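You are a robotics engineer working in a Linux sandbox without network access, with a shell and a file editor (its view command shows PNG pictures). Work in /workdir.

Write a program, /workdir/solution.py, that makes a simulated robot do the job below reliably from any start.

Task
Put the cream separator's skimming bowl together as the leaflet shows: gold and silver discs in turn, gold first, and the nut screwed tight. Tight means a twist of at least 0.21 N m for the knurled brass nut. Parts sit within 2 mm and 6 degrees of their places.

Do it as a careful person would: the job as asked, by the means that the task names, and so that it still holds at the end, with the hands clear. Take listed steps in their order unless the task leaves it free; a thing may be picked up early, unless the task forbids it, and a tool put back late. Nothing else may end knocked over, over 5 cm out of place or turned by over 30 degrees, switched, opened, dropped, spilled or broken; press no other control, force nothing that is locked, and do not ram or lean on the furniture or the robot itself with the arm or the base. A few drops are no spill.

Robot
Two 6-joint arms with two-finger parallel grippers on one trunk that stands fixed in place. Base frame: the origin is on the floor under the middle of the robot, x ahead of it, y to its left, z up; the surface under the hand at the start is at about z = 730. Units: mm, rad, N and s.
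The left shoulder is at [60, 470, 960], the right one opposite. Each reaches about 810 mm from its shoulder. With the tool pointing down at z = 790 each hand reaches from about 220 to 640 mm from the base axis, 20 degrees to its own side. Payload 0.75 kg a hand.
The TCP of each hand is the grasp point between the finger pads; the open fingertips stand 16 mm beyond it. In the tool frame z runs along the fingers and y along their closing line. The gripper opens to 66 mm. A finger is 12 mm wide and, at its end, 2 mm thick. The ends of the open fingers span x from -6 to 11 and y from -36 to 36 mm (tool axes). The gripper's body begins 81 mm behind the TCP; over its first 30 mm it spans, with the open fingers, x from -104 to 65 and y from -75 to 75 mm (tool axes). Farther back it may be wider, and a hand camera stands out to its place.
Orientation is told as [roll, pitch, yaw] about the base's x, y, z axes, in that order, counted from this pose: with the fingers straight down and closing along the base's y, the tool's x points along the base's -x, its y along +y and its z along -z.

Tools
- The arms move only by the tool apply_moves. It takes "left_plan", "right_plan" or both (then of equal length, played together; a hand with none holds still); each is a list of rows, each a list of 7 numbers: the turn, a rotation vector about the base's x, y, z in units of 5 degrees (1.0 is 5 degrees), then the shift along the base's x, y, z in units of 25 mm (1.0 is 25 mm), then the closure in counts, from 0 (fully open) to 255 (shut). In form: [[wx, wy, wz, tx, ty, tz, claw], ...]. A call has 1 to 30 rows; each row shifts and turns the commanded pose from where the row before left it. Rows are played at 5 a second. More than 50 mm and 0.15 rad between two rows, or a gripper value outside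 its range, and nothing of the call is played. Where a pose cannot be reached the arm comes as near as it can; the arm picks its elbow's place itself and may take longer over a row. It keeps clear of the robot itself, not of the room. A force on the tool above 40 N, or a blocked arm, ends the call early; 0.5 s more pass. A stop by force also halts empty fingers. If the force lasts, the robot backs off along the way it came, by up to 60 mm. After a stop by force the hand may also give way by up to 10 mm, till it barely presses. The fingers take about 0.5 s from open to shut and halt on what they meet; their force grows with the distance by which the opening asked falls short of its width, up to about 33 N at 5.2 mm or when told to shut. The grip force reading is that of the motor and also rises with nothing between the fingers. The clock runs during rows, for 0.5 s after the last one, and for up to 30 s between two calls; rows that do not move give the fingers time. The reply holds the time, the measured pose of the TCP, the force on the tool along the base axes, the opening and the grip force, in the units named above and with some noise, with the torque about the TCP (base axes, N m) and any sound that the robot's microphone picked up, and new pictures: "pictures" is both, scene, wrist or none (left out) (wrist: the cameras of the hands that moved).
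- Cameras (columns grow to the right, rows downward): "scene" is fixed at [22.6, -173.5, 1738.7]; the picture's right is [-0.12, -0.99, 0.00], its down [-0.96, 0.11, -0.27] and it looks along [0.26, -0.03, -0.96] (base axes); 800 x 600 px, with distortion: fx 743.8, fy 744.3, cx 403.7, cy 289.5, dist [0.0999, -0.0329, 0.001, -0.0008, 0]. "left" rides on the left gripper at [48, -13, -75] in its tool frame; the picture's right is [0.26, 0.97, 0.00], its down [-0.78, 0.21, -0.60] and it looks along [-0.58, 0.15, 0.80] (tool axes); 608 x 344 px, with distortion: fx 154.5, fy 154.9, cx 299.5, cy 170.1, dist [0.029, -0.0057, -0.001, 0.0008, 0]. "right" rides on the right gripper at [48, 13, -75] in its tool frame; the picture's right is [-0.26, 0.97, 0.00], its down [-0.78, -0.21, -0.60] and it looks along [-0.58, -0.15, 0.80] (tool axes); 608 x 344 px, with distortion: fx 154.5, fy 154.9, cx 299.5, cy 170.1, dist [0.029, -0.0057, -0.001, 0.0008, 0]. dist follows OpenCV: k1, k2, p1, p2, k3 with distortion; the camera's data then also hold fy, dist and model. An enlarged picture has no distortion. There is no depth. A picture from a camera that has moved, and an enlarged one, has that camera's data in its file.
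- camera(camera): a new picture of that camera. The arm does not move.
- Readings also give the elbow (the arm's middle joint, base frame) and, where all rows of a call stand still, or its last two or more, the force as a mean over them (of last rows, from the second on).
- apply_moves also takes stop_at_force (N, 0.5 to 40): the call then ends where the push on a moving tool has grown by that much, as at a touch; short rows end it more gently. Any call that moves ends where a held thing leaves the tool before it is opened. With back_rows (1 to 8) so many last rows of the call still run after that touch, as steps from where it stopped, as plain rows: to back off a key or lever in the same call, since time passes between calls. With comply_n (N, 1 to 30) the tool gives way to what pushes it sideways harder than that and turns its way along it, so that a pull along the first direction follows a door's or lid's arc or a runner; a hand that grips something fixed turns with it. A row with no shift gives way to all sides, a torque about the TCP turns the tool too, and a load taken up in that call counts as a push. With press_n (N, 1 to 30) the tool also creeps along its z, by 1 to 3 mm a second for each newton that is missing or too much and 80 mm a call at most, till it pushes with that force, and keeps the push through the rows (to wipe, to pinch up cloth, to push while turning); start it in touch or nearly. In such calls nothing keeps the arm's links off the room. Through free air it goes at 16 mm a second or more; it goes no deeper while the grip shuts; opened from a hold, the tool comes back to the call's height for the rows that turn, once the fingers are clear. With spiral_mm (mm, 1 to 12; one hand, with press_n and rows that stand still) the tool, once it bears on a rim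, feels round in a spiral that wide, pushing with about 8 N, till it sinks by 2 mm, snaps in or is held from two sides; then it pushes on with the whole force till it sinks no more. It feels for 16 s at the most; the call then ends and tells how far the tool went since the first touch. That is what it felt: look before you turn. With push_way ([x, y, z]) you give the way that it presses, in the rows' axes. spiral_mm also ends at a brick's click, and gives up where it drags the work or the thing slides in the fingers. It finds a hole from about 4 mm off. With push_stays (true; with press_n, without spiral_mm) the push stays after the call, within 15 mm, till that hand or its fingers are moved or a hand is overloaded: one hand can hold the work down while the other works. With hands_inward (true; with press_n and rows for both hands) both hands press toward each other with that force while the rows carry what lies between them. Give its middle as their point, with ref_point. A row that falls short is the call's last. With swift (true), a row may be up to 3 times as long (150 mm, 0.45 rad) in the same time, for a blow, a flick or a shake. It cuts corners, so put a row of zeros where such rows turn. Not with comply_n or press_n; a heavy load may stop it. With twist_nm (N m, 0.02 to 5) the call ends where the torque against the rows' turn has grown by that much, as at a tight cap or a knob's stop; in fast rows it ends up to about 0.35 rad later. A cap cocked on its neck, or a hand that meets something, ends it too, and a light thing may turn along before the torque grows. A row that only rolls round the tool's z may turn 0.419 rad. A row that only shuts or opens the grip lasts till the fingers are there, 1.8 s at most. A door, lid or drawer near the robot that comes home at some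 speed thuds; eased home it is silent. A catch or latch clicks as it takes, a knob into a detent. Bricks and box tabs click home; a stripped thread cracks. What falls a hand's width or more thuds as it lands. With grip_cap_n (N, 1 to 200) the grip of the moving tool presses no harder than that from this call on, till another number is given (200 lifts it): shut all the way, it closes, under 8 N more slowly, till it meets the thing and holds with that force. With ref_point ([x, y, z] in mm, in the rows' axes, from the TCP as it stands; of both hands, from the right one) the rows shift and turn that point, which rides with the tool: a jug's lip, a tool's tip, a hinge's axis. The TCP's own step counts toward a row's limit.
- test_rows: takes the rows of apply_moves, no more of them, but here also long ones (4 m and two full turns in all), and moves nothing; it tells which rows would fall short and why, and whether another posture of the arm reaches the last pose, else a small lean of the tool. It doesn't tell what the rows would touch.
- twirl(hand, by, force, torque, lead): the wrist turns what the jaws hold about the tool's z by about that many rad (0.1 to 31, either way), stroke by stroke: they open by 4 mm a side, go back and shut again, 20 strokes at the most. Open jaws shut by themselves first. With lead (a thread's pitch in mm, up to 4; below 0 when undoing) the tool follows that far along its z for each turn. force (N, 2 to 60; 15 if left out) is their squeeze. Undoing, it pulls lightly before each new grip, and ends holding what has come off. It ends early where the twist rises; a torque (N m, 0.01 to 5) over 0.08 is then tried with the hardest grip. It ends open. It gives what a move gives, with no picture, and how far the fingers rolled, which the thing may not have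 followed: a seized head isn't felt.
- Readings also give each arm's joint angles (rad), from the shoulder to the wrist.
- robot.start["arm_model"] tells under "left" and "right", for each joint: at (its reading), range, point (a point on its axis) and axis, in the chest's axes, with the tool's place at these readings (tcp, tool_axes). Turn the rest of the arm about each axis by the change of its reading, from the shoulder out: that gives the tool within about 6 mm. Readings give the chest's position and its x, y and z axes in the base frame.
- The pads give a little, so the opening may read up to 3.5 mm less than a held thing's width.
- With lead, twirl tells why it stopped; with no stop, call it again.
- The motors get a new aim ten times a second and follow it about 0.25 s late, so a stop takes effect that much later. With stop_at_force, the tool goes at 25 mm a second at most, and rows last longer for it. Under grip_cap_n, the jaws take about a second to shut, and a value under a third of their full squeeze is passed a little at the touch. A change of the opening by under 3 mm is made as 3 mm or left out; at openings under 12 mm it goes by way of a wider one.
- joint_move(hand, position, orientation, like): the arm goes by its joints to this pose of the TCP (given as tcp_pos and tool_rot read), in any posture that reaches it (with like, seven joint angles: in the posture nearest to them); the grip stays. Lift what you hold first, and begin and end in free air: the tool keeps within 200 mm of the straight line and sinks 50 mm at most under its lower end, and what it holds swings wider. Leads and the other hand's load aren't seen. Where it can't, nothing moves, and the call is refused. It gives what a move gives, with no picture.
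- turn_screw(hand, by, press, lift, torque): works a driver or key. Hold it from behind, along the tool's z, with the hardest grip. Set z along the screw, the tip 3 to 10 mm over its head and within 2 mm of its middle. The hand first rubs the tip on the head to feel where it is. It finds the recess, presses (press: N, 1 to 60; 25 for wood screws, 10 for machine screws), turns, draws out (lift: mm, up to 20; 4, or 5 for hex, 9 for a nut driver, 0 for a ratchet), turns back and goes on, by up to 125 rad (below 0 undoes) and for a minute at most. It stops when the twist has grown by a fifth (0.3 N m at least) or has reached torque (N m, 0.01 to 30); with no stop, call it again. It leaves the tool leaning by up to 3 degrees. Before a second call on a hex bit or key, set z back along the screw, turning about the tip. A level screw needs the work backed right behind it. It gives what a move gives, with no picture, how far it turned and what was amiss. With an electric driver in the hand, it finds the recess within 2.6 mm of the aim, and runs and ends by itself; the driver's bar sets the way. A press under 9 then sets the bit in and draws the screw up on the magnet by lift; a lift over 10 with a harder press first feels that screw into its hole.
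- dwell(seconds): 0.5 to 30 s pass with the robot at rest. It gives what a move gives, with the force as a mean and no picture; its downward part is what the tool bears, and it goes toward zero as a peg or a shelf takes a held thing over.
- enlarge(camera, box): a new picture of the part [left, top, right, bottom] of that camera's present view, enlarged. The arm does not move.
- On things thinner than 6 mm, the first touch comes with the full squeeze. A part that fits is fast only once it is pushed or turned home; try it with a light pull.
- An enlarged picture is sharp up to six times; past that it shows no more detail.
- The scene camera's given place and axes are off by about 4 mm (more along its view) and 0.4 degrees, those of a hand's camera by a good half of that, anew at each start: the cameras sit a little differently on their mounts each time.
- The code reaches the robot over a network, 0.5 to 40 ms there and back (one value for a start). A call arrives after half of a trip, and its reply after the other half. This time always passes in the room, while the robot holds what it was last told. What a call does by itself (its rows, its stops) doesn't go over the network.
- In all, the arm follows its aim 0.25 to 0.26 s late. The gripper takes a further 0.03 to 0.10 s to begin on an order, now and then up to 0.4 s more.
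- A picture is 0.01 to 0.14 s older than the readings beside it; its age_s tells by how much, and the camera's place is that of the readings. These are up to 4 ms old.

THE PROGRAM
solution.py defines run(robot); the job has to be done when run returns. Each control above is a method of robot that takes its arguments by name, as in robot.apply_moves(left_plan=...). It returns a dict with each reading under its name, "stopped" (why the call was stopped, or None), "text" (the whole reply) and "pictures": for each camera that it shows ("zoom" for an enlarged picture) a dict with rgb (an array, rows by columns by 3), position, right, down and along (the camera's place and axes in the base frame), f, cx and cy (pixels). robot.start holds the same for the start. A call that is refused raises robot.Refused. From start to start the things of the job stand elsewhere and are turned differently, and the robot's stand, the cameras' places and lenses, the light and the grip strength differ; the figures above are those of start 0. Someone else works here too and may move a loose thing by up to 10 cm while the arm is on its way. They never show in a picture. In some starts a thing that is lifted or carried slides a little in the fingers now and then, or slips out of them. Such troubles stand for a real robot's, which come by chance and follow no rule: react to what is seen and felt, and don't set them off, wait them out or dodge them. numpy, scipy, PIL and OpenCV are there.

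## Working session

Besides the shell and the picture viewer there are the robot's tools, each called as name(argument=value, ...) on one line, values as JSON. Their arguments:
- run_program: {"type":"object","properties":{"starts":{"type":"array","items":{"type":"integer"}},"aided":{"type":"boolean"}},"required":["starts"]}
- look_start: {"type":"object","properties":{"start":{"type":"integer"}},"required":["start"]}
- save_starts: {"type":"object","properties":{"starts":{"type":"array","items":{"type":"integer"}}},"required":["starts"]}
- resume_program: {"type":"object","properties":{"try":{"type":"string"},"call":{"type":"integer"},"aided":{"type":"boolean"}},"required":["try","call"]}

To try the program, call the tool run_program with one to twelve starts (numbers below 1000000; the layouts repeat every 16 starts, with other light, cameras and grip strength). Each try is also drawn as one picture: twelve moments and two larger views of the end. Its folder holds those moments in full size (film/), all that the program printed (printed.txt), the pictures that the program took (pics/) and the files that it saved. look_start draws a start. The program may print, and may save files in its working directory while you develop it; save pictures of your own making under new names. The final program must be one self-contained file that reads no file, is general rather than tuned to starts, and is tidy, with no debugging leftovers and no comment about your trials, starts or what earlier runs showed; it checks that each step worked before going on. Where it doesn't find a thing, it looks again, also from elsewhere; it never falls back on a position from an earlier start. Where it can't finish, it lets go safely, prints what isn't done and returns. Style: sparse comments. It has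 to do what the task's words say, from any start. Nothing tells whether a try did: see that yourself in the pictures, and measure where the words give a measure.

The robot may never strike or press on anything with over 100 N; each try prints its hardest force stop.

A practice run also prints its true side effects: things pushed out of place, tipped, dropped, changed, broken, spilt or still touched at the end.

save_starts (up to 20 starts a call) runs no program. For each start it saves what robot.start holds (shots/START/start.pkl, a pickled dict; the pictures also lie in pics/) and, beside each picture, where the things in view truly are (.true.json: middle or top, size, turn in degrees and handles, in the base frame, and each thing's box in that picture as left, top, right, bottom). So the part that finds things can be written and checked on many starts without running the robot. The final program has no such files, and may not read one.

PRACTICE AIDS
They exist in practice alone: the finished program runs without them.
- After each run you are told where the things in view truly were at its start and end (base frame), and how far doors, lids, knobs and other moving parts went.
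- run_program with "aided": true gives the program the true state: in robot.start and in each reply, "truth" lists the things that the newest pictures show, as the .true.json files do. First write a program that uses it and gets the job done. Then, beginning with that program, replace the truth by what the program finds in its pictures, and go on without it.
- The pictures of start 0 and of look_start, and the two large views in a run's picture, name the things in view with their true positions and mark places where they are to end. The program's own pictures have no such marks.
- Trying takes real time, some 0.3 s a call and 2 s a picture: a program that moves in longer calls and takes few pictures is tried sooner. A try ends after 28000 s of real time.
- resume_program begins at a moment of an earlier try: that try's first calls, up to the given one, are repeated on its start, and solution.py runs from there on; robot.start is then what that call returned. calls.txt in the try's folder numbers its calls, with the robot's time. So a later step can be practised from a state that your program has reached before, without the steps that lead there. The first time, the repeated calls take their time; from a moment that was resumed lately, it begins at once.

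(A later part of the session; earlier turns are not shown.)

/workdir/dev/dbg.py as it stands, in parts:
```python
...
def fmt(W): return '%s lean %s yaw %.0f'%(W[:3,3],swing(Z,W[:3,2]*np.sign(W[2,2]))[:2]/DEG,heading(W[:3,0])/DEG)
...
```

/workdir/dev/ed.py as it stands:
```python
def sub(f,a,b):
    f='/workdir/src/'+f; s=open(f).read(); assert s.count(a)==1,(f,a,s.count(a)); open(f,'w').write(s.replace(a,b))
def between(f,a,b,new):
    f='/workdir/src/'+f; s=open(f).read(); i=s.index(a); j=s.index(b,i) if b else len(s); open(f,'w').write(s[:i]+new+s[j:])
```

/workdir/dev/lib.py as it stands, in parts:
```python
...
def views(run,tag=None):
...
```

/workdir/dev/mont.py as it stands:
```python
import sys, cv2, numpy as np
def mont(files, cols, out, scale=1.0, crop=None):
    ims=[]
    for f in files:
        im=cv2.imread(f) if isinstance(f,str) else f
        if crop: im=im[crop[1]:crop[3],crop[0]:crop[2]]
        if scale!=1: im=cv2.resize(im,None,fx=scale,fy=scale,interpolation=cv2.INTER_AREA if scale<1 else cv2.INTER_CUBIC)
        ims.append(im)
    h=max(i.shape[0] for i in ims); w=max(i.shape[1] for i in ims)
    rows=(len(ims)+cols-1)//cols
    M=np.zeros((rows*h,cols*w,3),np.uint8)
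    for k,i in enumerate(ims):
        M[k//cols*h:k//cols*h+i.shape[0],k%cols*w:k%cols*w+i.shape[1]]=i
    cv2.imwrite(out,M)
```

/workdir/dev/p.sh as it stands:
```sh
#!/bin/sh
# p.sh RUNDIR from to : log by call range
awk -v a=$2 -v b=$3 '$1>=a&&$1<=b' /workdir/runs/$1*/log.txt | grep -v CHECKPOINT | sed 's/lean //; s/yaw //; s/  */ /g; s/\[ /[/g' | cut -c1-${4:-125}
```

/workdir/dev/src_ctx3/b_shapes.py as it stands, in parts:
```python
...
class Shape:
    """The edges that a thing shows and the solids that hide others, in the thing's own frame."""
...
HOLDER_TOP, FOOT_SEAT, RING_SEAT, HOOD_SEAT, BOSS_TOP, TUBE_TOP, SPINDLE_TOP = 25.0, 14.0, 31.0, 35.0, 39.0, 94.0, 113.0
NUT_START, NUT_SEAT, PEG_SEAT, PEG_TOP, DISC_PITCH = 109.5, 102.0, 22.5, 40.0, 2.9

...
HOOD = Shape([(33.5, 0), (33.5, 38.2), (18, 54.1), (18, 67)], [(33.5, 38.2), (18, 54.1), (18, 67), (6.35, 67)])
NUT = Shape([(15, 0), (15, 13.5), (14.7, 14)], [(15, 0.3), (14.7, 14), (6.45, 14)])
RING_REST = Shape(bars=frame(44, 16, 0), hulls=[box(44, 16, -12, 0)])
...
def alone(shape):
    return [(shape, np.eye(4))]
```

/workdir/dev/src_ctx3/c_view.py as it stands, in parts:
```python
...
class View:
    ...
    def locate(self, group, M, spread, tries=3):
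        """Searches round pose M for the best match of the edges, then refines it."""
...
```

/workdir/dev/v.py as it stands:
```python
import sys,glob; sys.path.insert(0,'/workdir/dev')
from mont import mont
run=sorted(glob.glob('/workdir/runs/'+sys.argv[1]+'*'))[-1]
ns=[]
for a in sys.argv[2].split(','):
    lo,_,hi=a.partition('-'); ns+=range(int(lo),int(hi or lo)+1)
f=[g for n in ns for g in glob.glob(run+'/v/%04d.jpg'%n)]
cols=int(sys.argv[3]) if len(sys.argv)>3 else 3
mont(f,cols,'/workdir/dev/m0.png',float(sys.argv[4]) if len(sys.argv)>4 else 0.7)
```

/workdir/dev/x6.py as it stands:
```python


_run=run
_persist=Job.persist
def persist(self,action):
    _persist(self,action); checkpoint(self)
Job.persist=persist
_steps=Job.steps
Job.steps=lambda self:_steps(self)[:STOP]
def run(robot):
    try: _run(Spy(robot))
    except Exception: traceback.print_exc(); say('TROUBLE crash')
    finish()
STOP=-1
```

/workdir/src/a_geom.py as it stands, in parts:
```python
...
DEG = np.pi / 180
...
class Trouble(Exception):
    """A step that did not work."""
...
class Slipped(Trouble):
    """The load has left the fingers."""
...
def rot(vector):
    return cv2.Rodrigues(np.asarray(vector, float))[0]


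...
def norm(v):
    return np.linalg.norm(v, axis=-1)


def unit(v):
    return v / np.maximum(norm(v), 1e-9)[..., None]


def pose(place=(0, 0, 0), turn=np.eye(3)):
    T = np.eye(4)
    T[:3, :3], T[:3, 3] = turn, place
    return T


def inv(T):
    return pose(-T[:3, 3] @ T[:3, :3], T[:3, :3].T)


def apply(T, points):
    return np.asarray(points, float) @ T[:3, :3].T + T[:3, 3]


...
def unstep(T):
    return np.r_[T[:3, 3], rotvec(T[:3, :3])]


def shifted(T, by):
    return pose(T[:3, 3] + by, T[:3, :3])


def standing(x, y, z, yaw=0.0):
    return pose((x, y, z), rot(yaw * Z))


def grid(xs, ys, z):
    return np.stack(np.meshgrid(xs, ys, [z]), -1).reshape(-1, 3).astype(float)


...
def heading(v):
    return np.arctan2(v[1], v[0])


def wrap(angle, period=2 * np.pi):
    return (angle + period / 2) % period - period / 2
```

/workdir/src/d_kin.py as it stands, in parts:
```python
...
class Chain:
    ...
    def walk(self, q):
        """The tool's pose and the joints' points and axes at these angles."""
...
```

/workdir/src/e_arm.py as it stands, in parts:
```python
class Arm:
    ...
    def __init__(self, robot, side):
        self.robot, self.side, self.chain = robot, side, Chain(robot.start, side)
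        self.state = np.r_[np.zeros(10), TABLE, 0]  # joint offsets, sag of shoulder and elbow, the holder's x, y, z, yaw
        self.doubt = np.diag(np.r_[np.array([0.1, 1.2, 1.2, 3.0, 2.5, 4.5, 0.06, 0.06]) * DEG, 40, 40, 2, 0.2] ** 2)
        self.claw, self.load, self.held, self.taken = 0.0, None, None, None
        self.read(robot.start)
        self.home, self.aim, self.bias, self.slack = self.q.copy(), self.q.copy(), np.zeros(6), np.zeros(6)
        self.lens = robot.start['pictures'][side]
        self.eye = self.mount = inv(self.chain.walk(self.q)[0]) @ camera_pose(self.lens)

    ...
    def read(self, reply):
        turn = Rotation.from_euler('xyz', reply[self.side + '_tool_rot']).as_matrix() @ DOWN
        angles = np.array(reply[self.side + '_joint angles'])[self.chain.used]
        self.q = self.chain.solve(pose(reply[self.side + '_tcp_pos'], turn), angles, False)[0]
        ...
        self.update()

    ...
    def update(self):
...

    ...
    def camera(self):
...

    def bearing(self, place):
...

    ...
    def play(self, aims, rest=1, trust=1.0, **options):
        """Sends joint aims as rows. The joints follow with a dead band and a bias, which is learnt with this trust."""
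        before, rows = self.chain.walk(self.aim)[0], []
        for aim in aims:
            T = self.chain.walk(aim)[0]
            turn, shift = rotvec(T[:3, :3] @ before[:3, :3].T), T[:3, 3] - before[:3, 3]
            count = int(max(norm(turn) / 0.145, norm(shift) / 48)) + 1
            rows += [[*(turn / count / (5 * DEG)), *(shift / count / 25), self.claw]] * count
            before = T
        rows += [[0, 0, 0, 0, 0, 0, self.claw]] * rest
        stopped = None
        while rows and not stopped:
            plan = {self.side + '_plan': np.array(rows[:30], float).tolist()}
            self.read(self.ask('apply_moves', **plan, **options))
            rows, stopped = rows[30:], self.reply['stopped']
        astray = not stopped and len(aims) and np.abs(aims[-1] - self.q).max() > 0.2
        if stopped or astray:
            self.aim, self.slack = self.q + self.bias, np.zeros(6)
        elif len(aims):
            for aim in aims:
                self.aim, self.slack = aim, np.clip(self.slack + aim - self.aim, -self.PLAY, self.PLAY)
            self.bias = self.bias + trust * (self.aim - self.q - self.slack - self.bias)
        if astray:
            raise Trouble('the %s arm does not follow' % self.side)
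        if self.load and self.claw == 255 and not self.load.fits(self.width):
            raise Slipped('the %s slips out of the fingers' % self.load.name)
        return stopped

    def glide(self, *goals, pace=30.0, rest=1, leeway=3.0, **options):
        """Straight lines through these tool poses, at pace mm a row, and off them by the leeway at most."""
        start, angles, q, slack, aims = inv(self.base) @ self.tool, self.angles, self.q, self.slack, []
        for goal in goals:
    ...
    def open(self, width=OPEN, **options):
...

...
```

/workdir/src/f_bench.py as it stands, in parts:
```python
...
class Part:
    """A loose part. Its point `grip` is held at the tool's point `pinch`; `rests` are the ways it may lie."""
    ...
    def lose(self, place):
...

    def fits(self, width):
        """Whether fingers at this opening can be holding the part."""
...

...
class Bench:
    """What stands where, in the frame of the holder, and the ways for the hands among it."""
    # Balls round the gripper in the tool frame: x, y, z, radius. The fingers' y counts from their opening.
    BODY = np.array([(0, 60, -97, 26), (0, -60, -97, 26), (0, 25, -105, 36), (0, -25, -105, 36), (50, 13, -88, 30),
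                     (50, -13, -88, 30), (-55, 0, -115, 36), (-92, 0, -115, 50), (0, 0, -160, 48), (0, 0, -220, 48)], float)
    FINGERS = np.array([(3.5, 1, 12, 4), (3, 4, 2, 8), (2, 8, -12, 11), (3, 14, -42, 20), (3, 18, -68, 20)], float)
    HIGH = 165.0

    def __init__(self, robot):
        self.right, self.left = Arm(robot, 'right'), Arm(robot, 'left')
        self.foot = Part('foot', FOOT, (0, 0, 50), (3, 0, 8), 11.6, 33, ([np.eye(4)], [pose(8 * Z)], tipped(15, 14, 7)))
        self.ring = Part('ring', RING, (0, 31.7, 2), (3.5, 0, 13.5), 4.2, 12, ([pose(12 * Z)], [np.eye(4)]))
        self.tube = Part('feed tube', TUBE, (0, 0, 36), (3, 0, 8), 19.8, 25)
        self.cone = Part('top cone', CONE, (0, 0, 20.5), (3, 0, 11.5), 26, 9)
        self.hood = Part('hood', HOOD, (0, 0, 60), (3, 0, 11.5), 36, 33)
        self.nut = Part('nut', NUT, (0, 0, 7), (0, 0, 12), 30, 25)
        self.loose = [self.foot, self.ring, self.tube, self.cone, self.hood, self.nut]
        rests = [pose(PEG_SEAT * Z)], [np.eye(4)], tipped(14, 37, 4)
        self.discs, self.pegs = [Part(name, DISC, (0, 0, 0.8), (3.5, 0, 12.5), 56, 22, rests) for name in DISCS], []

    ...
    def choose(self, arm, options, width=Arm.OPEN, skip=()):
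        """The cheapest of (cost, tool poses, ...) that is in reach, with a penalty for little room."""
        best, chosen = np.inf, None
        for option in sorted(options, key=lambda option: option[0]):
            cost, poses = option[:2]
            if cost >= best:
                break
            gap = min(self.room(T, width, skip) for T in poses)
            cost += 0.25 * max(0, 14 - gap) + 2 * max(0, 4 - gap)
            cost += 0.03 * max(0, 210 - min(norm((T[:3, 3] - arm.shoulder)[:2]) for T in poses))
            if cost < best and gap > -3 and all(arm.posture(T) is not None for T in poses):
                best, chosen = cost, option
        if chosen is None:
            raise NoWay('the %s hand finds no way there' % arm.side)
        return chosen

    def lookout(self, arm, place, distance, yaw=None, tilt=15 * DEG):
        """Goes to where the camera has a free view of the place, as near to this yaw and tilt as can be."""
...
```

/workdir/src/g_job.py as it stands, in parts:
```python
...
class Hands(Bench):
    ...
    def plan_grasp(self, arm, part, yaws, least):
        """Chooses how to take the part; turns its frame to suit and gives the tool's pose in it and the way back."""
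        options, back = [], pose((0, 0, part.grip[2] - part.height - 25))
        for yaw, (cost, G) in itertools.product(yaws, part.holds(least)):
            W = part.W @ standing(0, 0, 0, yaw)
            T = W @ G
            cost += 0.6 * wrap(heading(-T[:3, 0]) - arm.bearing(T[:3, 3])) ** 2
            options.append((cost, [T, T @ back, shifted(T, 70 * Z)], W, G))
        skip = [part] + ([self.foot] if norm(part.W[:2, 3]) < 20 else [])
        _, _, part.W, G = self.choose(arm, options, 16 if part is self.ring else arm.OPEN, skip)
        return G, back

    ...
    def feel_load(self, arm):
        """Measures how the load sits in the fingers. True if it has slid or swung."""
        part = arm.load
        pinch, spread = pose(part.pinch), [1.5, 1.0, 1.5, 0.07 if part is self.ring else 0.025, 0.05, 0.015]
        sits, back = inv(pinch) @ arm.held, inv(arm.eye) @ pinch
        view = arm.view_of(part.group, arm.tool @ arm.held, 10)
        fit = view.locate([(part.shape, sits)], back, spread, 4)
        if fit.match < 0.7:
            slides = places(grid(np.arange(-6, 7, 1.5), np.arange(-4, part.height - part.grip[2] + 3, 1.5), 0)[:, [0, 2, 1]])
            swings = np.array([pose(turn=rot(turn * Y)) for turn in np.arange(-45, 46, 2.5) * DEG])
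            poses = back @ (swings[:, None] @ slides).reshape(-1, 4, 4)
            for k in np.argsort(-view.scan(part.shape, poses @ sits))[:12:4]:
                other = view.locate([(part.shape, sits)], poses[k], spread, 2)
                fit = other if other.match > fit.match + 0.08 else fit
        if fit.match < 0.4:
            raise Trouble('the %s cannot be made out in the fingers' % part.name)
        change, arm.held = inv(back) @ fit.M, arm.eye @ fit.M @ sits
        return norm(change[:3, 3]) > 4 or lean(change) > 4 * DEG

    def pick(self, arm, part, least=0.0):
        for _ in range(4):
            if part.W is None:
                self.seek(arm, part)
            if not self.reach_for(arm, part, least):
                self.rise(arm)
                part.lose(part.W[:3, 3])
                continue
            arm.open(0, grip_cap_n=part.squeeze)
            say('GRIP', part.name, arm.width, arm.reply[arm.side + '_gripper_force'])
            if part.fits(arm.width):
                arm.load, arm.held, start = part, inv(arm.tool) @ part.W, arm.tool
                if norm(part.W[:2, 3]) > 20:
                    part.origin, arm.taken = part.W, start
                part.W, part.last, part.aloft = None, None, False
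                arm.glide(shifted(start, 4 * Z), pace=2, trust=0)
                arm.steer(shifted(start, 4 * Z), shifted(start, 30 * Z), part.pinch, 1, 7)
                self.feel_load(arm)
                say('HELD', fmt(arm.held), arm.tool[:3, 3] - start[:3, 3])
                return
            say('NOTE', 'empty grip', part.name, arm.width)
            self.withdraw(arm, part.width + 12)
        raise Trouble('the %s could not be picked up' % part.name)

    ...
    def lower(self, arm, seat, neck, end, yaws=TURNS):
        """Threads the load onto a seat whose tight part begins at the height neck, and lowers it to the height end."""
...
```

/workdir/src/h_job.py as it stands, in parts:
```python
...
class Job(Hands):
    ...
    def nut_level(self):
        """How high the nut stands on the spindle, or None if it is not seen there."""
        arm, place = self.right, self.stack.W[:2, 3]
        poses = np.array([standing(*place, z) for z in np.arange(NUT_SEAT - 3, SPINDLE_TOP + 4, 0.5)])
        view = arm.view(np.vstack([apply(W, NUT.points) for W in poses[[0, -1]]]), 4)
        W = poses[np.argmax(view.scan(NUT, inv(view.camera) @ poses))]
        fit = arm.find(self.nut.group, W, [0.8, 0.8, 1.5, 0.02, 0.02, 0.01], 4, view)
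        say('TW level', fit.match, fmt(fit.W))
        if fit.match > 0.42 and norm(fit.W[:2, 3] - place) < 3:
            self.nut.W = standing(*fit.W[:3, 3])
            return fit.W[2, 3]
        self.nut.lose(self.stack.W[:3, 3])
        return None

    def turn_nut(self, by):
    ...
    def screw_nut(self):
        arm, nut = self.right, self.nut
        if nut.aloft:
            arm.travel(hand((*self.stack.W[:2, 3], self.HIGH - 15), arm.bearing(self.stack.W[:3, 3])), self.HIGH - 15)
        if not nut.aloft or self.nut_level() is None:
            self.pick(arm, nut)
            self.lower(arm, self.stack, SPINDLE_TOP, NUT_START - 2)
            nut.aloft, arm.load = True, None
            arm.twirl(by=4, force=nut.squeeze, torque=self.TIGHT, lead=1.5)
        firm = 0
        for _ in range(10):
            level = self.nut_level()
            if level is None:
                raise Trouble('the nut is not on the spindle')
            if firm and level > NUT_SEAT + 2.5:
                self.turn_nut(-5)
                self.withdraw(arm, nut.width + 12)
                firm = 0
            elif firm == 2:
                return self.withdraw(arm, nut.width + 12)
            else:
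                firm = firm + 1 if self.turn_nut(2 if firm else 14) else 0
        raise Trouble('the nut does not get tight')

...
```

```bash
cd /workdir && dev/p.sh 029_start8 300 345 150 | grep -v "SCOUT" | head -50; echo; dev/p.sh 029_start14 325 348 150 | head -24
```

```text
 305 509 v74 DISC m 0.96 n 150 [-42. 161.4 26.9] [33.9 6.7] 41 d [-1.9 0.3 0.8]
 307 512 v75 DISC m 0.91 n 139 [-41.9 161.8 27.7] [34.4 6.8] 55 d [0. 0.4 0.8]
 309 514 v76 DISC m 0.91 n 132 [-42.2 161.7 27.9] [34.4 6.8] 55 d [-0.2 -0.1 0.2]
 315 520 AT gold disc [4.6 2.4 3.3]
 316 526 GRIP gold disc 33.20 19.20
 316 526 NOTE empty grip gold disc 33.20
 321 533 v77 DISC m 0.19 n 150 [-31.9 155.1 21.8] [33.9 7. ] 55 d [10.3 -6.6 -6.1]
 326 551 v78 DISC m 0.96 n 150 [-37.1 161.1 28.2] [-13.8 -28.6] 47 d [-0.6 0.4 1.3]
 328 554 v79 DISC m 0.93 n 150 [-37.5 161. 28.5] [-13.9 -28.8] 48 d [-0.4 -0.1 0.3]
 330 556 v80 DISC m 0.93 n 131 [-37.4 160.7 28.5] [-13.9 -28.7] 48 d [0.1 -0.3 0. ]
 336 562 AT gold disc [4.3 -2.5 10.1]
 337 564 GRIP gold disc 34.80 19.20
 337 564 NOTE empty grip gold disc 34.80
 342 570 v81 DISC m 0.21 n 150 [-41.6 164.4 25.9] [-13.8 -28.7] 48 d [-4.2 3.7 -2.6]
 344 572 DROP gold disc h72 [([9, -6, 32], 35)] found [-40.1 161.2 26.1] [32.2 5.9] 2 TROUBLE the gold disc could not be picked up

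 326 534 v76 DISC m 0.88 n 127 [-27.1 148.8 25.9] [-13. 29.7] 48 d [0.5 -0.2 -0.6]
 328 536 v77 DISC m 0.84 n 135 [-27.3 148.8 26.1] [-13.2 29.6] 48 d [-0.2 -0. 0.2]
 330 538 v78 DISC m 0.83 n 134 [-27.5 148.8 26. ] [-13.3 29.6] 49 d [-0.2 0. -0. ]
 332 540 AT gold disc [-0.9 1.3 -0.4]
 333 542 GRIP gold disc 53.00 21.30
 336 544 v79 DISC m 0.34 n 121 [-31. 145.5 42.1] [2.6 13.5] -136 d [0.5 0.2 0.2]
 336 544 v80 DISC m 0.42 n 121 [-32. 144. 43.5] [0. 15.9] -135 d [0.3 -0.2 0.3]
 336 544 v81 DISC m 0.36 n 56 [-31.9 143.2 47.9] [-29.9 45. ] -123 d [0. -0.1 -0.2]
 336 544 v82 DISC m 0.29 n 55 [-29.5 148.5 37.1] [-29.7 44.8] -123 d [0.3 0.3 0.2]
 348 561 DROP gold disc h110 [([-12, 1, 31], 33)] found [-27.6 149. 26.5] [-12.6 30.3] -4 TROUBLE the gold disc cannot be made out in the fingers
```

```bash
cd /workdir && python3 dev/v.py 029_start8 74,76,77,80 2 0.6 && cp dev/m0.png dev/m1.png && python3 dev/v.py 029_start14 76,78,79,80 2 0.6
```

```text
(no output)
```

View /workdir/dev/m1.png

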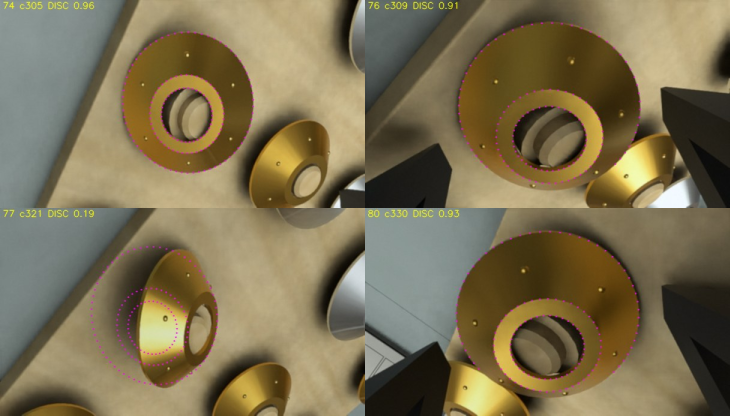

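View /workdir/dev/m0.png

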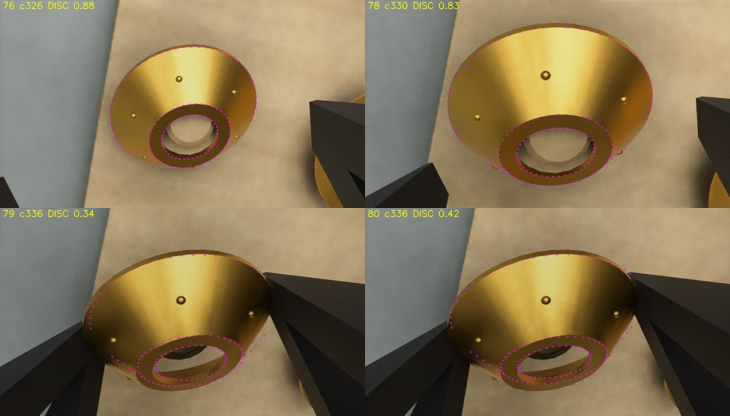

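```bash
cd /workdir && for s in 8 11 13 14; do grep -E "NUT|AT nut|GRIP nut" runs/029_start$s/log.txt | head -7 | sed 's/lean //; s/yaw //; s/  */ /g; s/\[ /[/g' | cut -c1-100; done; grep -h -E "NUT|AT nut|GRIP nut" runs/025_start2/log.txt | head -7| sed 's/lean //; s/yaw //; s/  */ /g; s/\[ /[/g' | cut -c1-100; python3 - <<'E'
import json,glob
t=json.load(open(glob.glob('/workdir/shots/8/pics/*scene.true.json')[0]))
t=t if isinstance(t,list) else t.get('things',t)
for x in t:
    if 'disc' not in x['name']: print({k:v for k,v in x.items() if k in('name','centre','size','top')})
E
```

```text
 85 186 v22 NUT m 0.56 n 106 [79.7 -385.5 -0.8] [0. 0.1] -15 d [-0.9 -0.4 -0.9]
 87 189 v23 NUT m 0.80 n 107 [80.8 -385.6 -2.7] [0.2 0.1] -15 d [1.1 -0.1 -2. ]
 89 190 v24 NUT m 0.76 n 107 [81. -385.7 -2. ] [0.2 -0. ] -15 d [0.2 -0.1 0.7]
 95 197 AT nut [1.6 -1.3 1.4]
 96 199 GRIP nut 28.60 22.50
 99 202 v25 NUT m 0.14 n 93 [80.2 -380.3 33.3] [-0.4 0.4] 167 d [-0.3 0.7 -0.3]
 99 202 v26 NUT m 0.24 n 87 [85.1 -382.2 35.2] [7.3 34.3] 167 d [-0.1 -0.2 0.1]
 97 227 v22 NUT m 0.61 n 106 [-149. -367.6 -1.1] [0.2 -0. ] -15 d [-0.8 1.7 -0.9]
 99 230 v23 NUT m 0.65 n 106 [-148. -368.5 -3.2] [0.1 0.2] -15 d [1.1 -0.9 -2.1]
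 101 232 v24 NUT m 0.75 n 107 [-147.5 -368.3 -3.7] [0.1 0.4] -15 d [0.5 0.2 -0.6]
 105 236 AT nut [1.7 0.2 0.9]
 106 239 GRIP nut 29.20 22.20
 109 242 v25 NUT m 0.79 n 92 [-145.1 -369.6 34.6] [-0. 0.2] 164 d [-0.2 -0.1 0.7]
 131 278 v26 NUT m 0.60 n 107 [-149. -366.1 -2. ] [-0. -0.] -15 d [-0.5 0. -1.3]
 83 170 v22 NUT m 0.55 n 106 [-154.4 -332.3 -1.4] [-0.1 -0. ] 0 d [-0.1 1. -1.6]
 85 173 v23 NUT m 0.80 n 106 [-153.3 -332.4 -4.4] [0.2 0.3] 0 d [1.1 -0.1 -3. ]
 87 174 v24 NUT m 0.80 n 106 [-153. -332.4 -3.9] [0.1 0. ] 0 d [0.2 -0. 0.4]
 89 177 AT nut [-0.6 -0.5 1.6]
 90 178 GRIP nut 28.70 26.60
 93 181 v25 NUT m 0.18 n 80 [-150. -324.2 35.9] [-0.5 0.3] -178 d [1.8 -0.1 0.8]
 93 181 v26 NUT m 0.20 n 78 [-141.2 -324.2 30.9] [0.7 -33. ] -178 d [0.3 -0.5 0.6]
 82 174 v20 NUT m 0.56 n 107 [74.2 -304. -0.9] [-0.1 0.2] 0 d [-0.5 0.6 -0.8]
 84 177 v21 NUT m 0.68 n 106 [74.5 -304. -2.3] [0.1 0.2] 0 d [0.3 -0. -1.4]
 86 179 v22 NUT m 0.76 n 106 [75. -304. -2.7] [0.1 0.3] 0 d [0.5 0.1 -0.4]
 89 182 AT nut [-1. -0.3 0.3]
 90 183 GRIP nut 29.00 26.00
 93 186 v23 NUT m 0.14 n 82 [75.9 -294.8 31.6] [-0.1 -1.2] 180 d [-0. 0.3 -0.2]
 93 186 v24 NUT m 0.16 n 87 [72.1 -294.4 23.8] [-0.1 -16. ] 180 d [0.1 0.7 -0.1]
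 483 708 v154 NUT m 0.55 n 107 [-162.2 -379.8 -1.1] [0.1 0. ] -15 d [-3.1 0.4 -0.7]
 485 710 v155 NUT m 0.70 n 107 [-161.4 -379.5 -3.9] [0.2 0.3] -15 d [0.8 0.3 -2.8]
 487 712 v156 NUT m 0.78 n 106 [-161.1 -379.3 -3.9] [-0. 0.2] -15 d [0.2 0.2 -0. ]
 489 715 AT nut [-0.2 0.3 1. ]
 490 717 GRIP nut 28.60 22.20
 493 720 v157 NUT m 0.74 n 87 [-160.6 -387.3 36.1] [0. -0.8] 166 d [-0.7 -3.4 0.6]
 495 725 v158 NUT m 0.78 n 88 [5.5 -2.4 134.1] [-1.4 -1. ] -135 d [0.1 -0.1 -0.1]
{'name': 'bowl foot with spindle', 'centre': [287.0, -113.0, 779.0], 'size': [70.0, 70.0, 99.0]}
{'name': 'red sealing ring', 'centre': [319.0, -308.0, 744.0], 'size': [68.0, 68.0, 4.0]}
{'name': 'feed tube', 'centre': [284.0, -525.0, 757.0], 'size': [56.0, 56.0, 55.0]}
{'name': 'white top cone', 'centre': [322.0, -429.0, 743.0], 'size': [56.0, 56.0, 26.0]}
{'name': 'bowl hood', 'centre': [433.0, -435.0, 763.0], 'size': [67.0, 67.0, 67.0]}
{'name': 'knurled brass nut', 'centre': [486.0, -543.0, 737.0], 'size': [30.0, 30.0, 14.0]}
{'name': 'pegged seal rest', 'centre': [319.0, -308.0, 739.0], 'size': [88.0, 32.0, 18.0]}
```

```bash
cd /workdir && cat dev/lib.py | head -40; grep -h "TW level" runs/025_start2/log.txt runs/024_start1/log.txt | cut -c1-90 | tail -8; python3 dev/v.py 029_start13 24,25 2 0.9
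```

```text
import glob, pickle, sys, time
sys.path.insert(0,'/workdir/dev')
exec(compile(''.join(open(_f).read() for _f in sorted(glob.glob('/workdir/src/[a-y]_*.py'))),'src','exec'))
from mont import mont
np.set_printoptions(precision=2,suppress=True,linewidth=170)
def campose(q): 
    R=np.array([q['right'],q['down'],q['along']]).T; u,_,v=np.linalg.svd(R); return pose(q['position'],u@v)
def toolpose(r,h): return pose(r[h+'_tcp_pos'],Rotation.from_euler('xyz',r[h+'_tool_rot']).as_matrix()@DOWN)
def oldview(l):
    q,r,h=l[3],l[4],l[1]
    C=campose(q); T=toolpose(r,h); E=inv(C)@T; w=r[h+'_gripper_width']
    v=View(q,C,[(FINGER,E@pose((0,s*w/2,0),np.diag([1,s,1.]))) for s in (1,-1)])
    v.cam,v.tool,v.q,v.width=C,T,np.array(r[h+'_joint angles']),w
    return v
def draw(v,group,M,im=None,col=(255,0,255),text=None):
    if im is None: im=np.ascontiguousarray(v.rgb[...,::-1].astype('u1'))
    p,_=v.outline(group,M)
    for u in v.project(apply(M,p)): cv2.circle(im,tuple(np.int32(u*16)),13,col,-1,cv2.LINE_AA,4)
    if text: cv2.putText(im,text,(4,14),0,0.5,(0,255,255),1,cv2.LINE_AA)
    return im
def pics(run):
    st,L=pickle.load(open(f'/workdir/runs/{run}/log.pkl','rb'))
    return st,L,[l for l in L if l[0]=='pic']
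def views(run,tag=None):
    run=sorted(glob.glob('/workdir/runs/'+run+'*'))[-1]
    V,tr,keep=pickle.load(open(run+'/views.pkl','rb')); F=sorted(glob.glob(run+'/pics/*_zoom.png'),key=lambda f:int(f.split('/')[-1].split('_')[0])); out=[]
    assert len(F)>=len(V) or 1
    for d,f in zip(V,F):
        if tag is None or d['tag']==tag:
            v=View(dict(rgb=cv2.imread(f)[...,::-1],f=d['f'],cx=d['centre'][0],cy=d['centre'][1]),d['camera'],[(s,inv(d['eye'])@T) for s,T in jaws(FINGER,d['width'])])
            v.d=d; out.append(v)
    return out,tr
def loadck(run,call):
    class Up(pickle.Unpickler):
        def persistent_load(s,k): return None if k in('robot','none','rgb') else globals()[k]
    return Up(open(sorted(glob.glob('/workdir/runs/%s*/ck/%d.pkl'%(run,call)))[-1],'rb')).load()[0]
 503  750 TW level 0.75 [ -0.1  -0.7 107.9] lean [0.2 0.2] yaw 0
 506  816 TW level 0.73 [ -0.3  -1.  105.3] lean [ 0.5 -0.2] yaw -0
 511  872 TW level 0.53 [ -1.5   0.  104.6] lean [ 0.3 -0.6] yaw -0
 516  942 TW level 0.70 [  0.3  -0.1 100.7] lean [0.3 0.3] yaw 0
 522  997 TW level 0.46 [ -1.5  -0.5 102.9] lean [ 0.3 -0.6] yaw -0
 529 1018 TW level 0.73 [ -0.7   1.5 100.3] lean [-0.5 -0.4] yaw 0
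 530 1018 TW level 0.71 [ -0.7   1.5 100.2] lean [-0.5 -0.4] yaw 0
```

View /workdir/dev/m0.png

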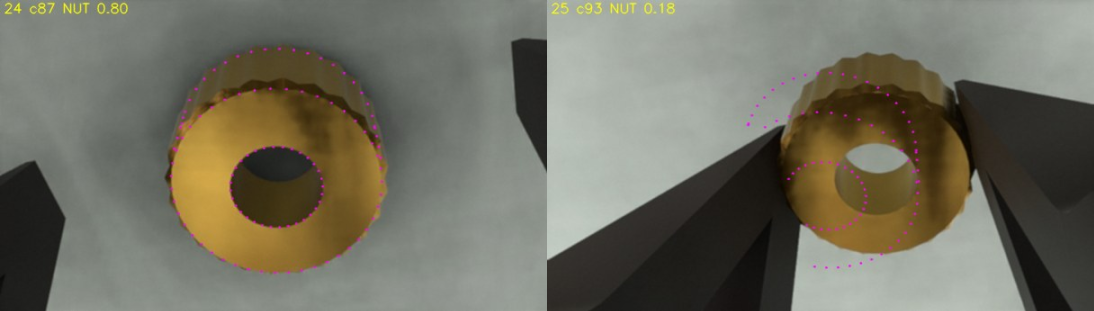

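```bash
cd /workdir && cat > dev/t_nut.py <<'E'
exec(open('/workdir/dev/lib.py').read())
import re
cases=[]
for run in ['029_start8','029_start11','029_start13','029_start14','025_start2']:
    V,_=views(run)
    L=[l for l in open(sorted(glob.glob('/workdir/runs/'+run+'*'))[-1]+'/log.txt') if ' NUT m' in l]
    for l in L[:3]+(L[-8:] if '025' in run else []):
        c=int(l.split()[0]); p=np.array([float(x) for x in re.search(r'\[([^\]]*)\]',l).group(1).split()])
        v=[v for v in V if v.d['call']==c][-1]; cases.append((v,p))
for rt,rh,rb in [(14.7,6.45,15),(14.3,6.28,14.6),(14.2,6.23,14.6),(14.1,6.2,14.6),(14.2,6.23,14.8)]:
    S=Shape([(rb,0),(rb,12.5),(rt,14)],[(rb,0.5),(rt,14),(rh,14)])
    out=[]
    for v,p in cases:
        z0=0 if p[2]<50 else p[2]+1.5
        f=v.locate(alone(S),inv(v.camera)@standing(p[0],p[1],z0),[2,2,6,0.01,0.01,0.01],4); out.append(((v.camera@f.M)[2,3],f.match))
    out=np.array(out); print(rt,rh,rb,out[:,0].round(1).tolist(),out[:,1].mean().round(3))
E
python3 dev/t_nut.py
```

```text
14.7 6.45 15 [-7.1, -3.0, -1.7, -9.6, -5.0, -4.3, -9.3, -4.9, -3.8, -8.0, -2.7, -2.7, -6.2, -4.5, -3.6, 127.1, 107.8, 105.6, 103.9, 100.6, 102.2, 99.9, 99.9] 0.729
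14.3 6.28 14.6 [-1.6, -0.2, 0.7, -4.1, -2.1, -1.9, -3.9, -1.9, -1.4, -2.7, -0.4, -0.6, -3.6, -2.0, -1.6, 128.9, 109.8, 107.1, 103.6, 102.4, 104.0, 101.9, 101.9] 0.772
14.2 6.23 14.6 [-0.2, 0.5, 1.1, -2.6, -1.3, -1.2, -2.5, -1.3, -0.9, -1.4, -0.1, -0.1, -2.2, -1.3, -1.2, 129.2, 110.2, 107.5, 104.2, 102.7, 102.5, 102.3, 102.3] 0.798
14.1 6.2 14.6 [0.9, 1.2, 1.5, -1.1, -0.5, -0.5, -1.2, -0.7, -0.5, -0.2, 0.1, 0.4, -0.9, -0.5, -0.6, 129.5, 110.6, 107.9, 104.6, 103.2, 102.8, 102.7, 102.8] 0.822
14.2 6.23 14.8 [-0.4, 0.4, 0.9, -2.5, -1.4, -1.1, -2.7, -1.4, -1.0, -1.6, -0.7, -0.3, -2.2, -1.3, -1.2, 128.9, 110.2, 107.6, 104.2, 102.6, 102.5, 102.2, 102.2] 0.824
```

```bash
cd /workdir && dev/p.sh 029_start14 250 266 170 | head -14; sed -n '258,264p' runs/029_start14/calls.txt | cut -c1-420; cat src/d_kin.py | sed -n 1,63p
```

```text
 251 412 v63 FOOT m 0.82 n 193 [39.7 -110.3 80.4] [0.4 -1.3] -163 d [-0.3 0.1 0.2]
 251 412 HELD [3.2 -0.4 57. ] [0.4 1. ] -178 [-1.4 -1.3 22.7]
 261 425 DROP foot h53 [([-10, 3, 14], 0)] lost TROUBLE the right arm does not follow
 262 430 DROP gold disc TROUBLE the right arm does not follow
258 419.9 s apply_moves
259 421.2 s apply_moves
260 424.0 s apply_moves
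261 424.9 s apply_moves
262 429.5 s apply_moves
263 430.4 s apply_moves
264 431.5 s apply_moves
# ---------------------------------------------------------------- arms

class Chain:
    """An arm's six joints, from the model that the robot gives at the start."""
    MASSES = np.array([0.8, 0.8, 0.35, 0.4, 0.7])

    def __init__(self, start, side):
        model, used = start['arm_model'][side], [0, 1, 3, 4, 5, 6]
        chest = pose(start['chest position'], np.array(start['chest axes']).T)
        self.used, self.at = used, np.array(model['at'])[used]
        self.range = np.array(model['range'])[used]
        self.points = apply(chest, np.array(model['point'])[used])
        self.axes = unit(np.array(model['axis'])[used]) @ chest[:3, :3].T
        self.tool = chest @ pose(model['tcp'], rot(rotvec(np.array(model['tool_axes']).T)))
        self.shoulder = self.points[1]
        bends = np.linspace(*self.range[2], 300)
        stretches = np.array([self.stretch(np.r_[self.at[:2], bend, self.at[3:]]) for bend in bends])
        straight = bends[np.argmax(stretches)]
        bends = bends[(stretches < 0.992) & ((bends - straight) * (self.at[2] - straight) > 0)]
        self.range[2] = bends[[0, -1]]

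    def walk(self, q):
        """The tool's pose and the joints' points and axes at these angles."""
        T, points, axes = np.eye(4), [], []
        for point, axis, angle in zip(self.points, self.axes, q - self.at):
            points.append(apply(T, point))
            axes.append(T[:3, :3] @ axis)
            R = rot(axis * angle)
            T = T @ pose(point - R @ point, R)
        return T @ self.tool, np.array(points), np.array(axes)

    def jacobian(self, q):
        T, points, axes = self.walk(q)
        return T, np.c_[np.cross(axes, T[:3, 3] - points), axes].T

    def stretch(self, q):
        """How straight the elbow is; 1 is straight."""
        shoulder, elbow, _, wrist = self.walk(q)[1][1:5]
        return norm(wrist - shoulder) / (norm(elbow - shoulder) + norm(wrist - elbow))

    def loads(self, q):
        """The torque of the links' weight on each joint, N m."""
        T, p, axes = self.walk(q)
        middles = np.array([0.35 * p[1] + 0.65 * p[2], 0.65 * p[2] + 0.35 * p[4], 0.15 * p[2] + 0.85 * p[4],
                            0.55 * p[4] + 0.45 * p[5], apply(T, (-10, 0, -100))])
        return np.array([np.cross(middles[max(j - 1, 0):] - p[j], -Z) @ axes[j] @ self.MASSES[max(j - 1, 0):]
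                         for j in range(6)]) * 9.81e-3

    def solve(self, goal, q, limited=True):
        """Joint angles for a pose, starting from q, and by how much they miss it (mm)."""
        low, high = self.range.T if limited else (-np.inf, np.inf)
        q, lever = np.clip(q, low, high), np.array([1, 1, 1, 200, 200, 200])
        for _ in range(40):
            T, J = self.jacobian(q)
            miss = np.r_[goal[:3, 3] - T[:3, 3], rotvec(goal[:3, :3] @ T[:3, :3].T)] * lever
            J = J * lever[:, None]
            for _ in range(2):
                change = np.linalg.solve(J.T @ J + 20 * np.eye(6), J.T @ miss)
                J[:, (q <= low) & (change < 0) | (q >= high) & (change > 0)] = 0
            if norm(miss) < 0.02 or norm(change) < 1e-5:
                break
            q = np.clip(q + change / max(1, np.abs(change).max() / 0.3), low, high)
        return q, norm(miss)
```

```bash
cd /workdir && python3 - <<'E'
import sys; sys.path.insert(0,'dev')
from ed import *
sub('b_shapes.py',"NUT = Shape([(15, 0), (15, 13.5), (14.7, 14)], [(15, 0.3), (14.7, 14), (6.45, 14)])","NUT = Shape([(14.8, 0), (14.8, 12.5), (14.1, 14)], [(14.8, 0.5), (14.1, 14), (6.2, 14)])")
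sub('f_bench.py',"self.nut = Part('nut', NUT, (0, 0, 7),","self.nut = Part('nut', NUT, (0, 0, 7.5),")
sub('f_bench.py',"""(50, -13, -88, 30), (-55, 0, -115, 36), (-92, 0, -115, 50), (0, 0, -160, 48), (0, 0, -220, 48)], float)""",
"""(50, -13, -88, 30), (60, 29, -72, 15), (60, -29, -72, 15), (66, 0, -72, 15), (-55, 0, -115, 36),
                     (-92, 0, -115, 50), (0, 0, -160, 48), (0, 0, -220, 48)], float)""")
sub('f_bench.py',"""            cost += 0.03 * max(0, 210""","""            cost += 3 * sum(any(norm(unstep(inv(T) @ bad) * [1, 1, 1, 80, 80, 80]) < 45 for T in poses) for bad in arm.mishaps)
            cost += 0.03 * max(0, 210""")
sub('e_arm.py',"""        self.claw, self.load, self.held, self.taken = 0.0, None, None, None
""","""        self.claw, self.load, self.held, self.taken = 0.0, None, None, None
        self.mishaps = []  # poses at which the hand was stopped or gripped in vain
""")
sub('e_arm.py',"""        if astray:
            raise Trouble('the %s arm does not follow' % self.side)
        if self.load and self.claw == 255 and not self.load.fits(self.width):
            raise Slipped('the %s slips out of the fingers' % self.load.name)
        return stopped
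""","""        if self.load and self.claw == 255 and not self.load.fits(self.width):
            raise Slipped('the %s slips out of the fingers' % self.load.name)
        if stopped or astray:
            say('NOTE', 'astray', np.round(aims[-1] if len(aims) else self.aim, 2).tolist(), self.q.round(2).tolist(), fmt(self.tool))
            self.mishaps.append(self.tool)
            raise Trouble('the %s arm %s' % (self.side, 'is stopped (%s)' % stopped if stopped else 'does not follow'))
""")
sub('g_job.py',"""            cost += 0.6 * wrap(heading(-T[:3, 0]) - arm.bearing(T[:3, 3])) ** 2
""","""            cost += 0.6 * wrap(heading(-T[:3, 0]) - arm.bearing(T[:3, 3])) ** 2 + 8 * abs(T[2, 1])
""")
sub('g_job.py',"""            swings = np.array([pose(turn=rot(turn * Y)) for turn in np.arange(-45, 46, 2.5) * DEG])
""","""            rolls = np.arange(-30, 31, 3) if part is self.ring else np.arange(-8, 9, 4)
            swings = np.array([pose(turn=rot(turn)) for turn in grid(rolls, np.arange(-45, 46, 2.5), 0) * DEG])
""")
sub('g_job.py',"""        return norm(change[:3, 3]) > 4 or""","""        tool = inv(arm.held)
        if part is self.ring and -tool[:2, 2] @ unit(apply(tool, part.pinch)[:2]) < 0.11:
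            raise Trouble('the ring has swung so that a finger would meet the spindle')
        return norm(change[:3, 3]) > 4 or""")
sub('g_job.py',"""                arm.load, arm.held, start = part, inv(arm.tool) @ part.W, arm.tool
""","""                held, start = inv(arm.tool) @ part.W, arm.tool
                aside = min(apply(held, part.grip * [(1, 1, 1), (1, -1, 1)])[:, 1], key=abs)
                arm.load, arm.held = part, shifted(held, -aside * Y)
""")
sub('g_job.py',"""            say('NOTE', 'empty grip', part.name, arm.width)
""","""            say('NOTE', 'empty grip', part.name, arm.width)
            arm.mishaps.append(arm.tool)
""")
E
cat src/a_geom.py | sed -n 1,40p | head -60; grep -n "def unstep" -A4 src/a_geom.py;  grep -n "def grid" -A4 src/a_geom.py; grep -n "return self.play\|return self.glide\|= arm.glide\|= arm.play" src/*.py
cat > dev/t_astray.py <<'E'
exec(open('/workdir/dev/lib.py').read())
say=lambda *a:None
V,_=views('029_start14'); v=[v for v in V if v.d['call']==251][-1]
st=pickle.load(open('/workdir/shots/14/start.pkl','rb'))
class R: start=st
b=Job(R); a=b.right; a.state=v.d['state']; a.eye=v.d['eye']; a.q=v.d['q']; a.update()
def play(aims,rest=1,**k):
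    if not len(aims): return
    for q in aims:
        balls=apply(a.chain.walk(q)[0],a.GUARD[:,:3]); print(q,a.chain.walk(q)[0][:3,3],round((norm(np.maximum(balls[:,::2]-a.STAND,0))-a.GUARD[:,3]).min()))
    a.q=aims[-1]; a.update()
print(a.chain.range.T); a.play=play
a.glide(shifted(a.tool,(150-a.tool[2,3])*Z),leeway=60); print()
b.lookout(a,np.array([40,-110,15.]),330,0.0,20*DEG)
E
python3 dev/t_astray.py 2>&1 | tail -32 | awk 'NR<4||NR%2==0'
```

```text
"""Assembles the skimming bowl: foot, ring, feed tube, nine discs, top cone, hood and nut.

The hand cameras fit edge models of the parts. The same fits calibrate the arms as they work.
The right arm builds; the left one passes on the discs that the right one cannot reach.
"""
import contextlib
import itertools

import cv2
import numpy as np
from scipy.optimize import least_squares
from scipy.spatial import ConvexHull
from scipy.spatial.transform import Rotation

TABLE = 730.0
DEG = np.pi / 180
X, Y, Z = np.eye(3)
TURNS = np.arange(24) * 15 * DEG
DOWN = np.diag([-1.0, 1.0, -1.0])


class Trouble(Exception):
    """A step that did not work."""


class NoWay(Trouble):
    """A pose that is out of reach or too close to other things."""


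class Slipped(Trouble):
    """The load has left the fingers."""


# ---------------------------------------------------------------- poses

def rot(vector):
    return cv2.Rodrigues(np.asarray(vector, float))[0]


def rotvec(matrix):
70:def unstep(T):
71-    return np.r_[T[:3, 3], rotvec(T[:3, :3])]
72-
73-
74-def shifted(T, by):
82:def grid(xs, ys, z):
83-    return np.stack(np.meshgrid(xs, ys, [z]), -1).reshape(-1, 3).astype(float)
84-
85-
86-def places(points):
src/e_arm.py:105:        return self.play(aims, rest, **options)
src/e_arm.py:113:        return self.glide(up, up, halfway, over, over, goal, rest=2, leeway=60)
src/e_arm.py:122:        return self.play([self.aim + change * (k + 1) / count for k in range(count)], trust=trust)
src/e_arm.py:138:        return self.play([], 2, **options)
[[-3.05 -1.82  0.46 -3.05 -1.83 -3.05]
 [ 3.05  1.22  3.11  3.05  2.2   3.05]]
[0.32 0.52 1.56 0.03 1.05 0.08] [ 499.32 -320.11  843.04] 276
[0.32 0.49 1.54 0.03 1.11 0.08] [ 499.11 -320.03  863.65] 282

[0.32 0.44 1.5  0.03 1.19 0.08] [ 500.22 -319.46  899.26] 297
[ 0.35  0.27  1.67 -0.03  1.09  0.24] [ 473.15 -322.22  927.21] 280
[ 0.39  0.09  1.82 -0.09  1.02  0.4 ] [ 445.47 -327.01  956.83] 269
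[ 0.43 -0.08  1.95 -0.15  0.98  0.57] [ 415.42 -333.74  986.44] 260
[ 0.43 -0.08  1.95 -0.15  0.98  0.57] [ 415.42 -333.74  986.44] 260
```

```bash
cd /workdir && dev/p.sh 025_start2 496 540 260 | grep -v " v1[0-9][0-9] " | cut -c1-250 | head -40
```

```text
 500 731 HOVER nut [0.5 0.9 115.8] [-0.2 0.3] 45 [-0.1 0.6]
 501 733 INSIDE 1.50 nut [-0.5 0.5 109. ] [-0.2 0.4] 45 [-0.8, -0.9, 8.8]
 501 733 END 1.50 nut [-0.5 0.5 109. ] [-0.2 0.4] 45 [-0.8, -0.9, 8.8]
 502 750 TEXT twirl ['fingers rolled: 3.997', 'strokes: 3']
 503 750 TW level 0.75 [-0.1 -0.7 107.9] [0.2 0.2] 0
 504 751 TW from [0.2 -0.9 126.4] [0.1 0.2] 178
 505 816 TEXT twirl ['fingers rolled: 13.998', 'strokes: 6']
 505 816 TW to [-3.4 0.5 116.2] [-1.1 0.4] -172 65.90
 506 816 TW level 0.73 [-0.3 -1. 105.3] [0.5 -0.2] -0
 509 819 TW from [0.3 -0.5 125.5] [-0.2 -0.1] -172
 510 872 TEXT twirl ['fingers rolled: 13.998', 'strokes: 6']
 510 872 TW to [-2.9 -2.7 121.3] [-0.3 -0.7] 108 44.60
 511 872 TW level 0.53 [-1.5 0. 104.6] [0.3 -0.6] -0
 514 875 TW from [-1.5 -0.2 124.2] [-0. 0.1] 108
 515 942 TEXT twirl ['fingers rolled: 13.998', 'strokes: 5']
 515 942 TW to [-4.1 0. 112.5] [-0.6 0.1] -153 65.90
 516 942 TW level 0.70 [0.3 -0.1 100.7] [0.3 0.3] 0
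 520 946 TW from [0.9 -0.3 119.3] [-0.3 0.1] -153
 521 997 STOP twirl the twist at the wrist rose to the torque asked for
 521 997 TEXT twirl ['fingers rolled: 3.421', 'strokes: 5', 'stopped: the twist at the wrist rose to the torque asked for']
 521 997 TW to [-1.3 -1.1 112.5] [-0.3 -1.7] -22 45.90
 522 997 TW level 0.46 [-1.5 -0.5 102.9] [0.3 -0.6] -0
 527 1002 TW from [-1.3 -1.1 122.6] [-0.3 -0.2] -21
 528 1018 STOP twirl the twist at the wrist rose to the torque asked for
 528 1018 TEXT twirl ['fingers rolled: 1.257', 'strokes: 3', 'stopped: the twist at the wrist rose to the torque asked for']
 528 1018 TW to [-4.6 -9.5 123.9] [-0.4 -0.3] -107 44.00
 529 1018 TW level 0.73 [-0.7 1.5 100.3] [-0.5 -0.4] 0
 530 1018 TW level 0.71 [-0.7 1.5 100.2] [-0.5 -0.4] 0
 537 1028 TW measure 0.005:0.09 0.027:0.19 0.038:0.26 0.043:0.45 0.066:0.49 0.082:0.55
```

```bash
cd /workdir && python3 - <<'E'
import sys; sys.path.insert(0,'dev')
from ed import *
sub('a_geom.py',"from scipy.optimize import least_squares\n","")
sub('b_shapes.py',"= 109.5, 102.0,","= 110.5, 102.0,")
sub('h_job.py','''"""How high the nut stands on the spindle, or None if it is not seen there."""''','''"""How high the nut stands on the spindle; infinite if it is not seen there."""''')
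sub('h_job.py',"""        self.nut.lose(self.stack.W[:3, 3])
        return None
""","""        self.nut.lose(self.stack.W[:3, 3])
        return np.inf
""")
sub('h_job.py',"""        if not nut.aloft or self.nut_level() is None:
            self.pick(arm, nut)
            self.lower(arm, self.stack, SPINDLE_TOP, NUT_START - 2)
""","""        if not nut.aloft or self.nut_level() > SPINDLE_TOP - 1:
            self.pick(arm, nut)
            self.lower(arm, self.stack, SPINDLE_TOP + 1, NUT_START - 1.5)
""")
sub('h_job.py',"""        for _ in range(10):
            level = self.nut_level()
            if level is None:
                raise Trouble('the nut is not on the spindle')
""","""        for rounds in range(12):
            level = self.nut_level()
            if level > SPINDLE_TOP + (-1 if rounds else 3):
                raise Trouble('the nut is not on its thread')
""")
E
grep -c least_squares src/*.py | grep -v ":0"; sed -i 's/^STOP=-1/STOP=99/' dev/x6.py; dev/mk.sh dev/x6.py
```

```text
(no output)
```

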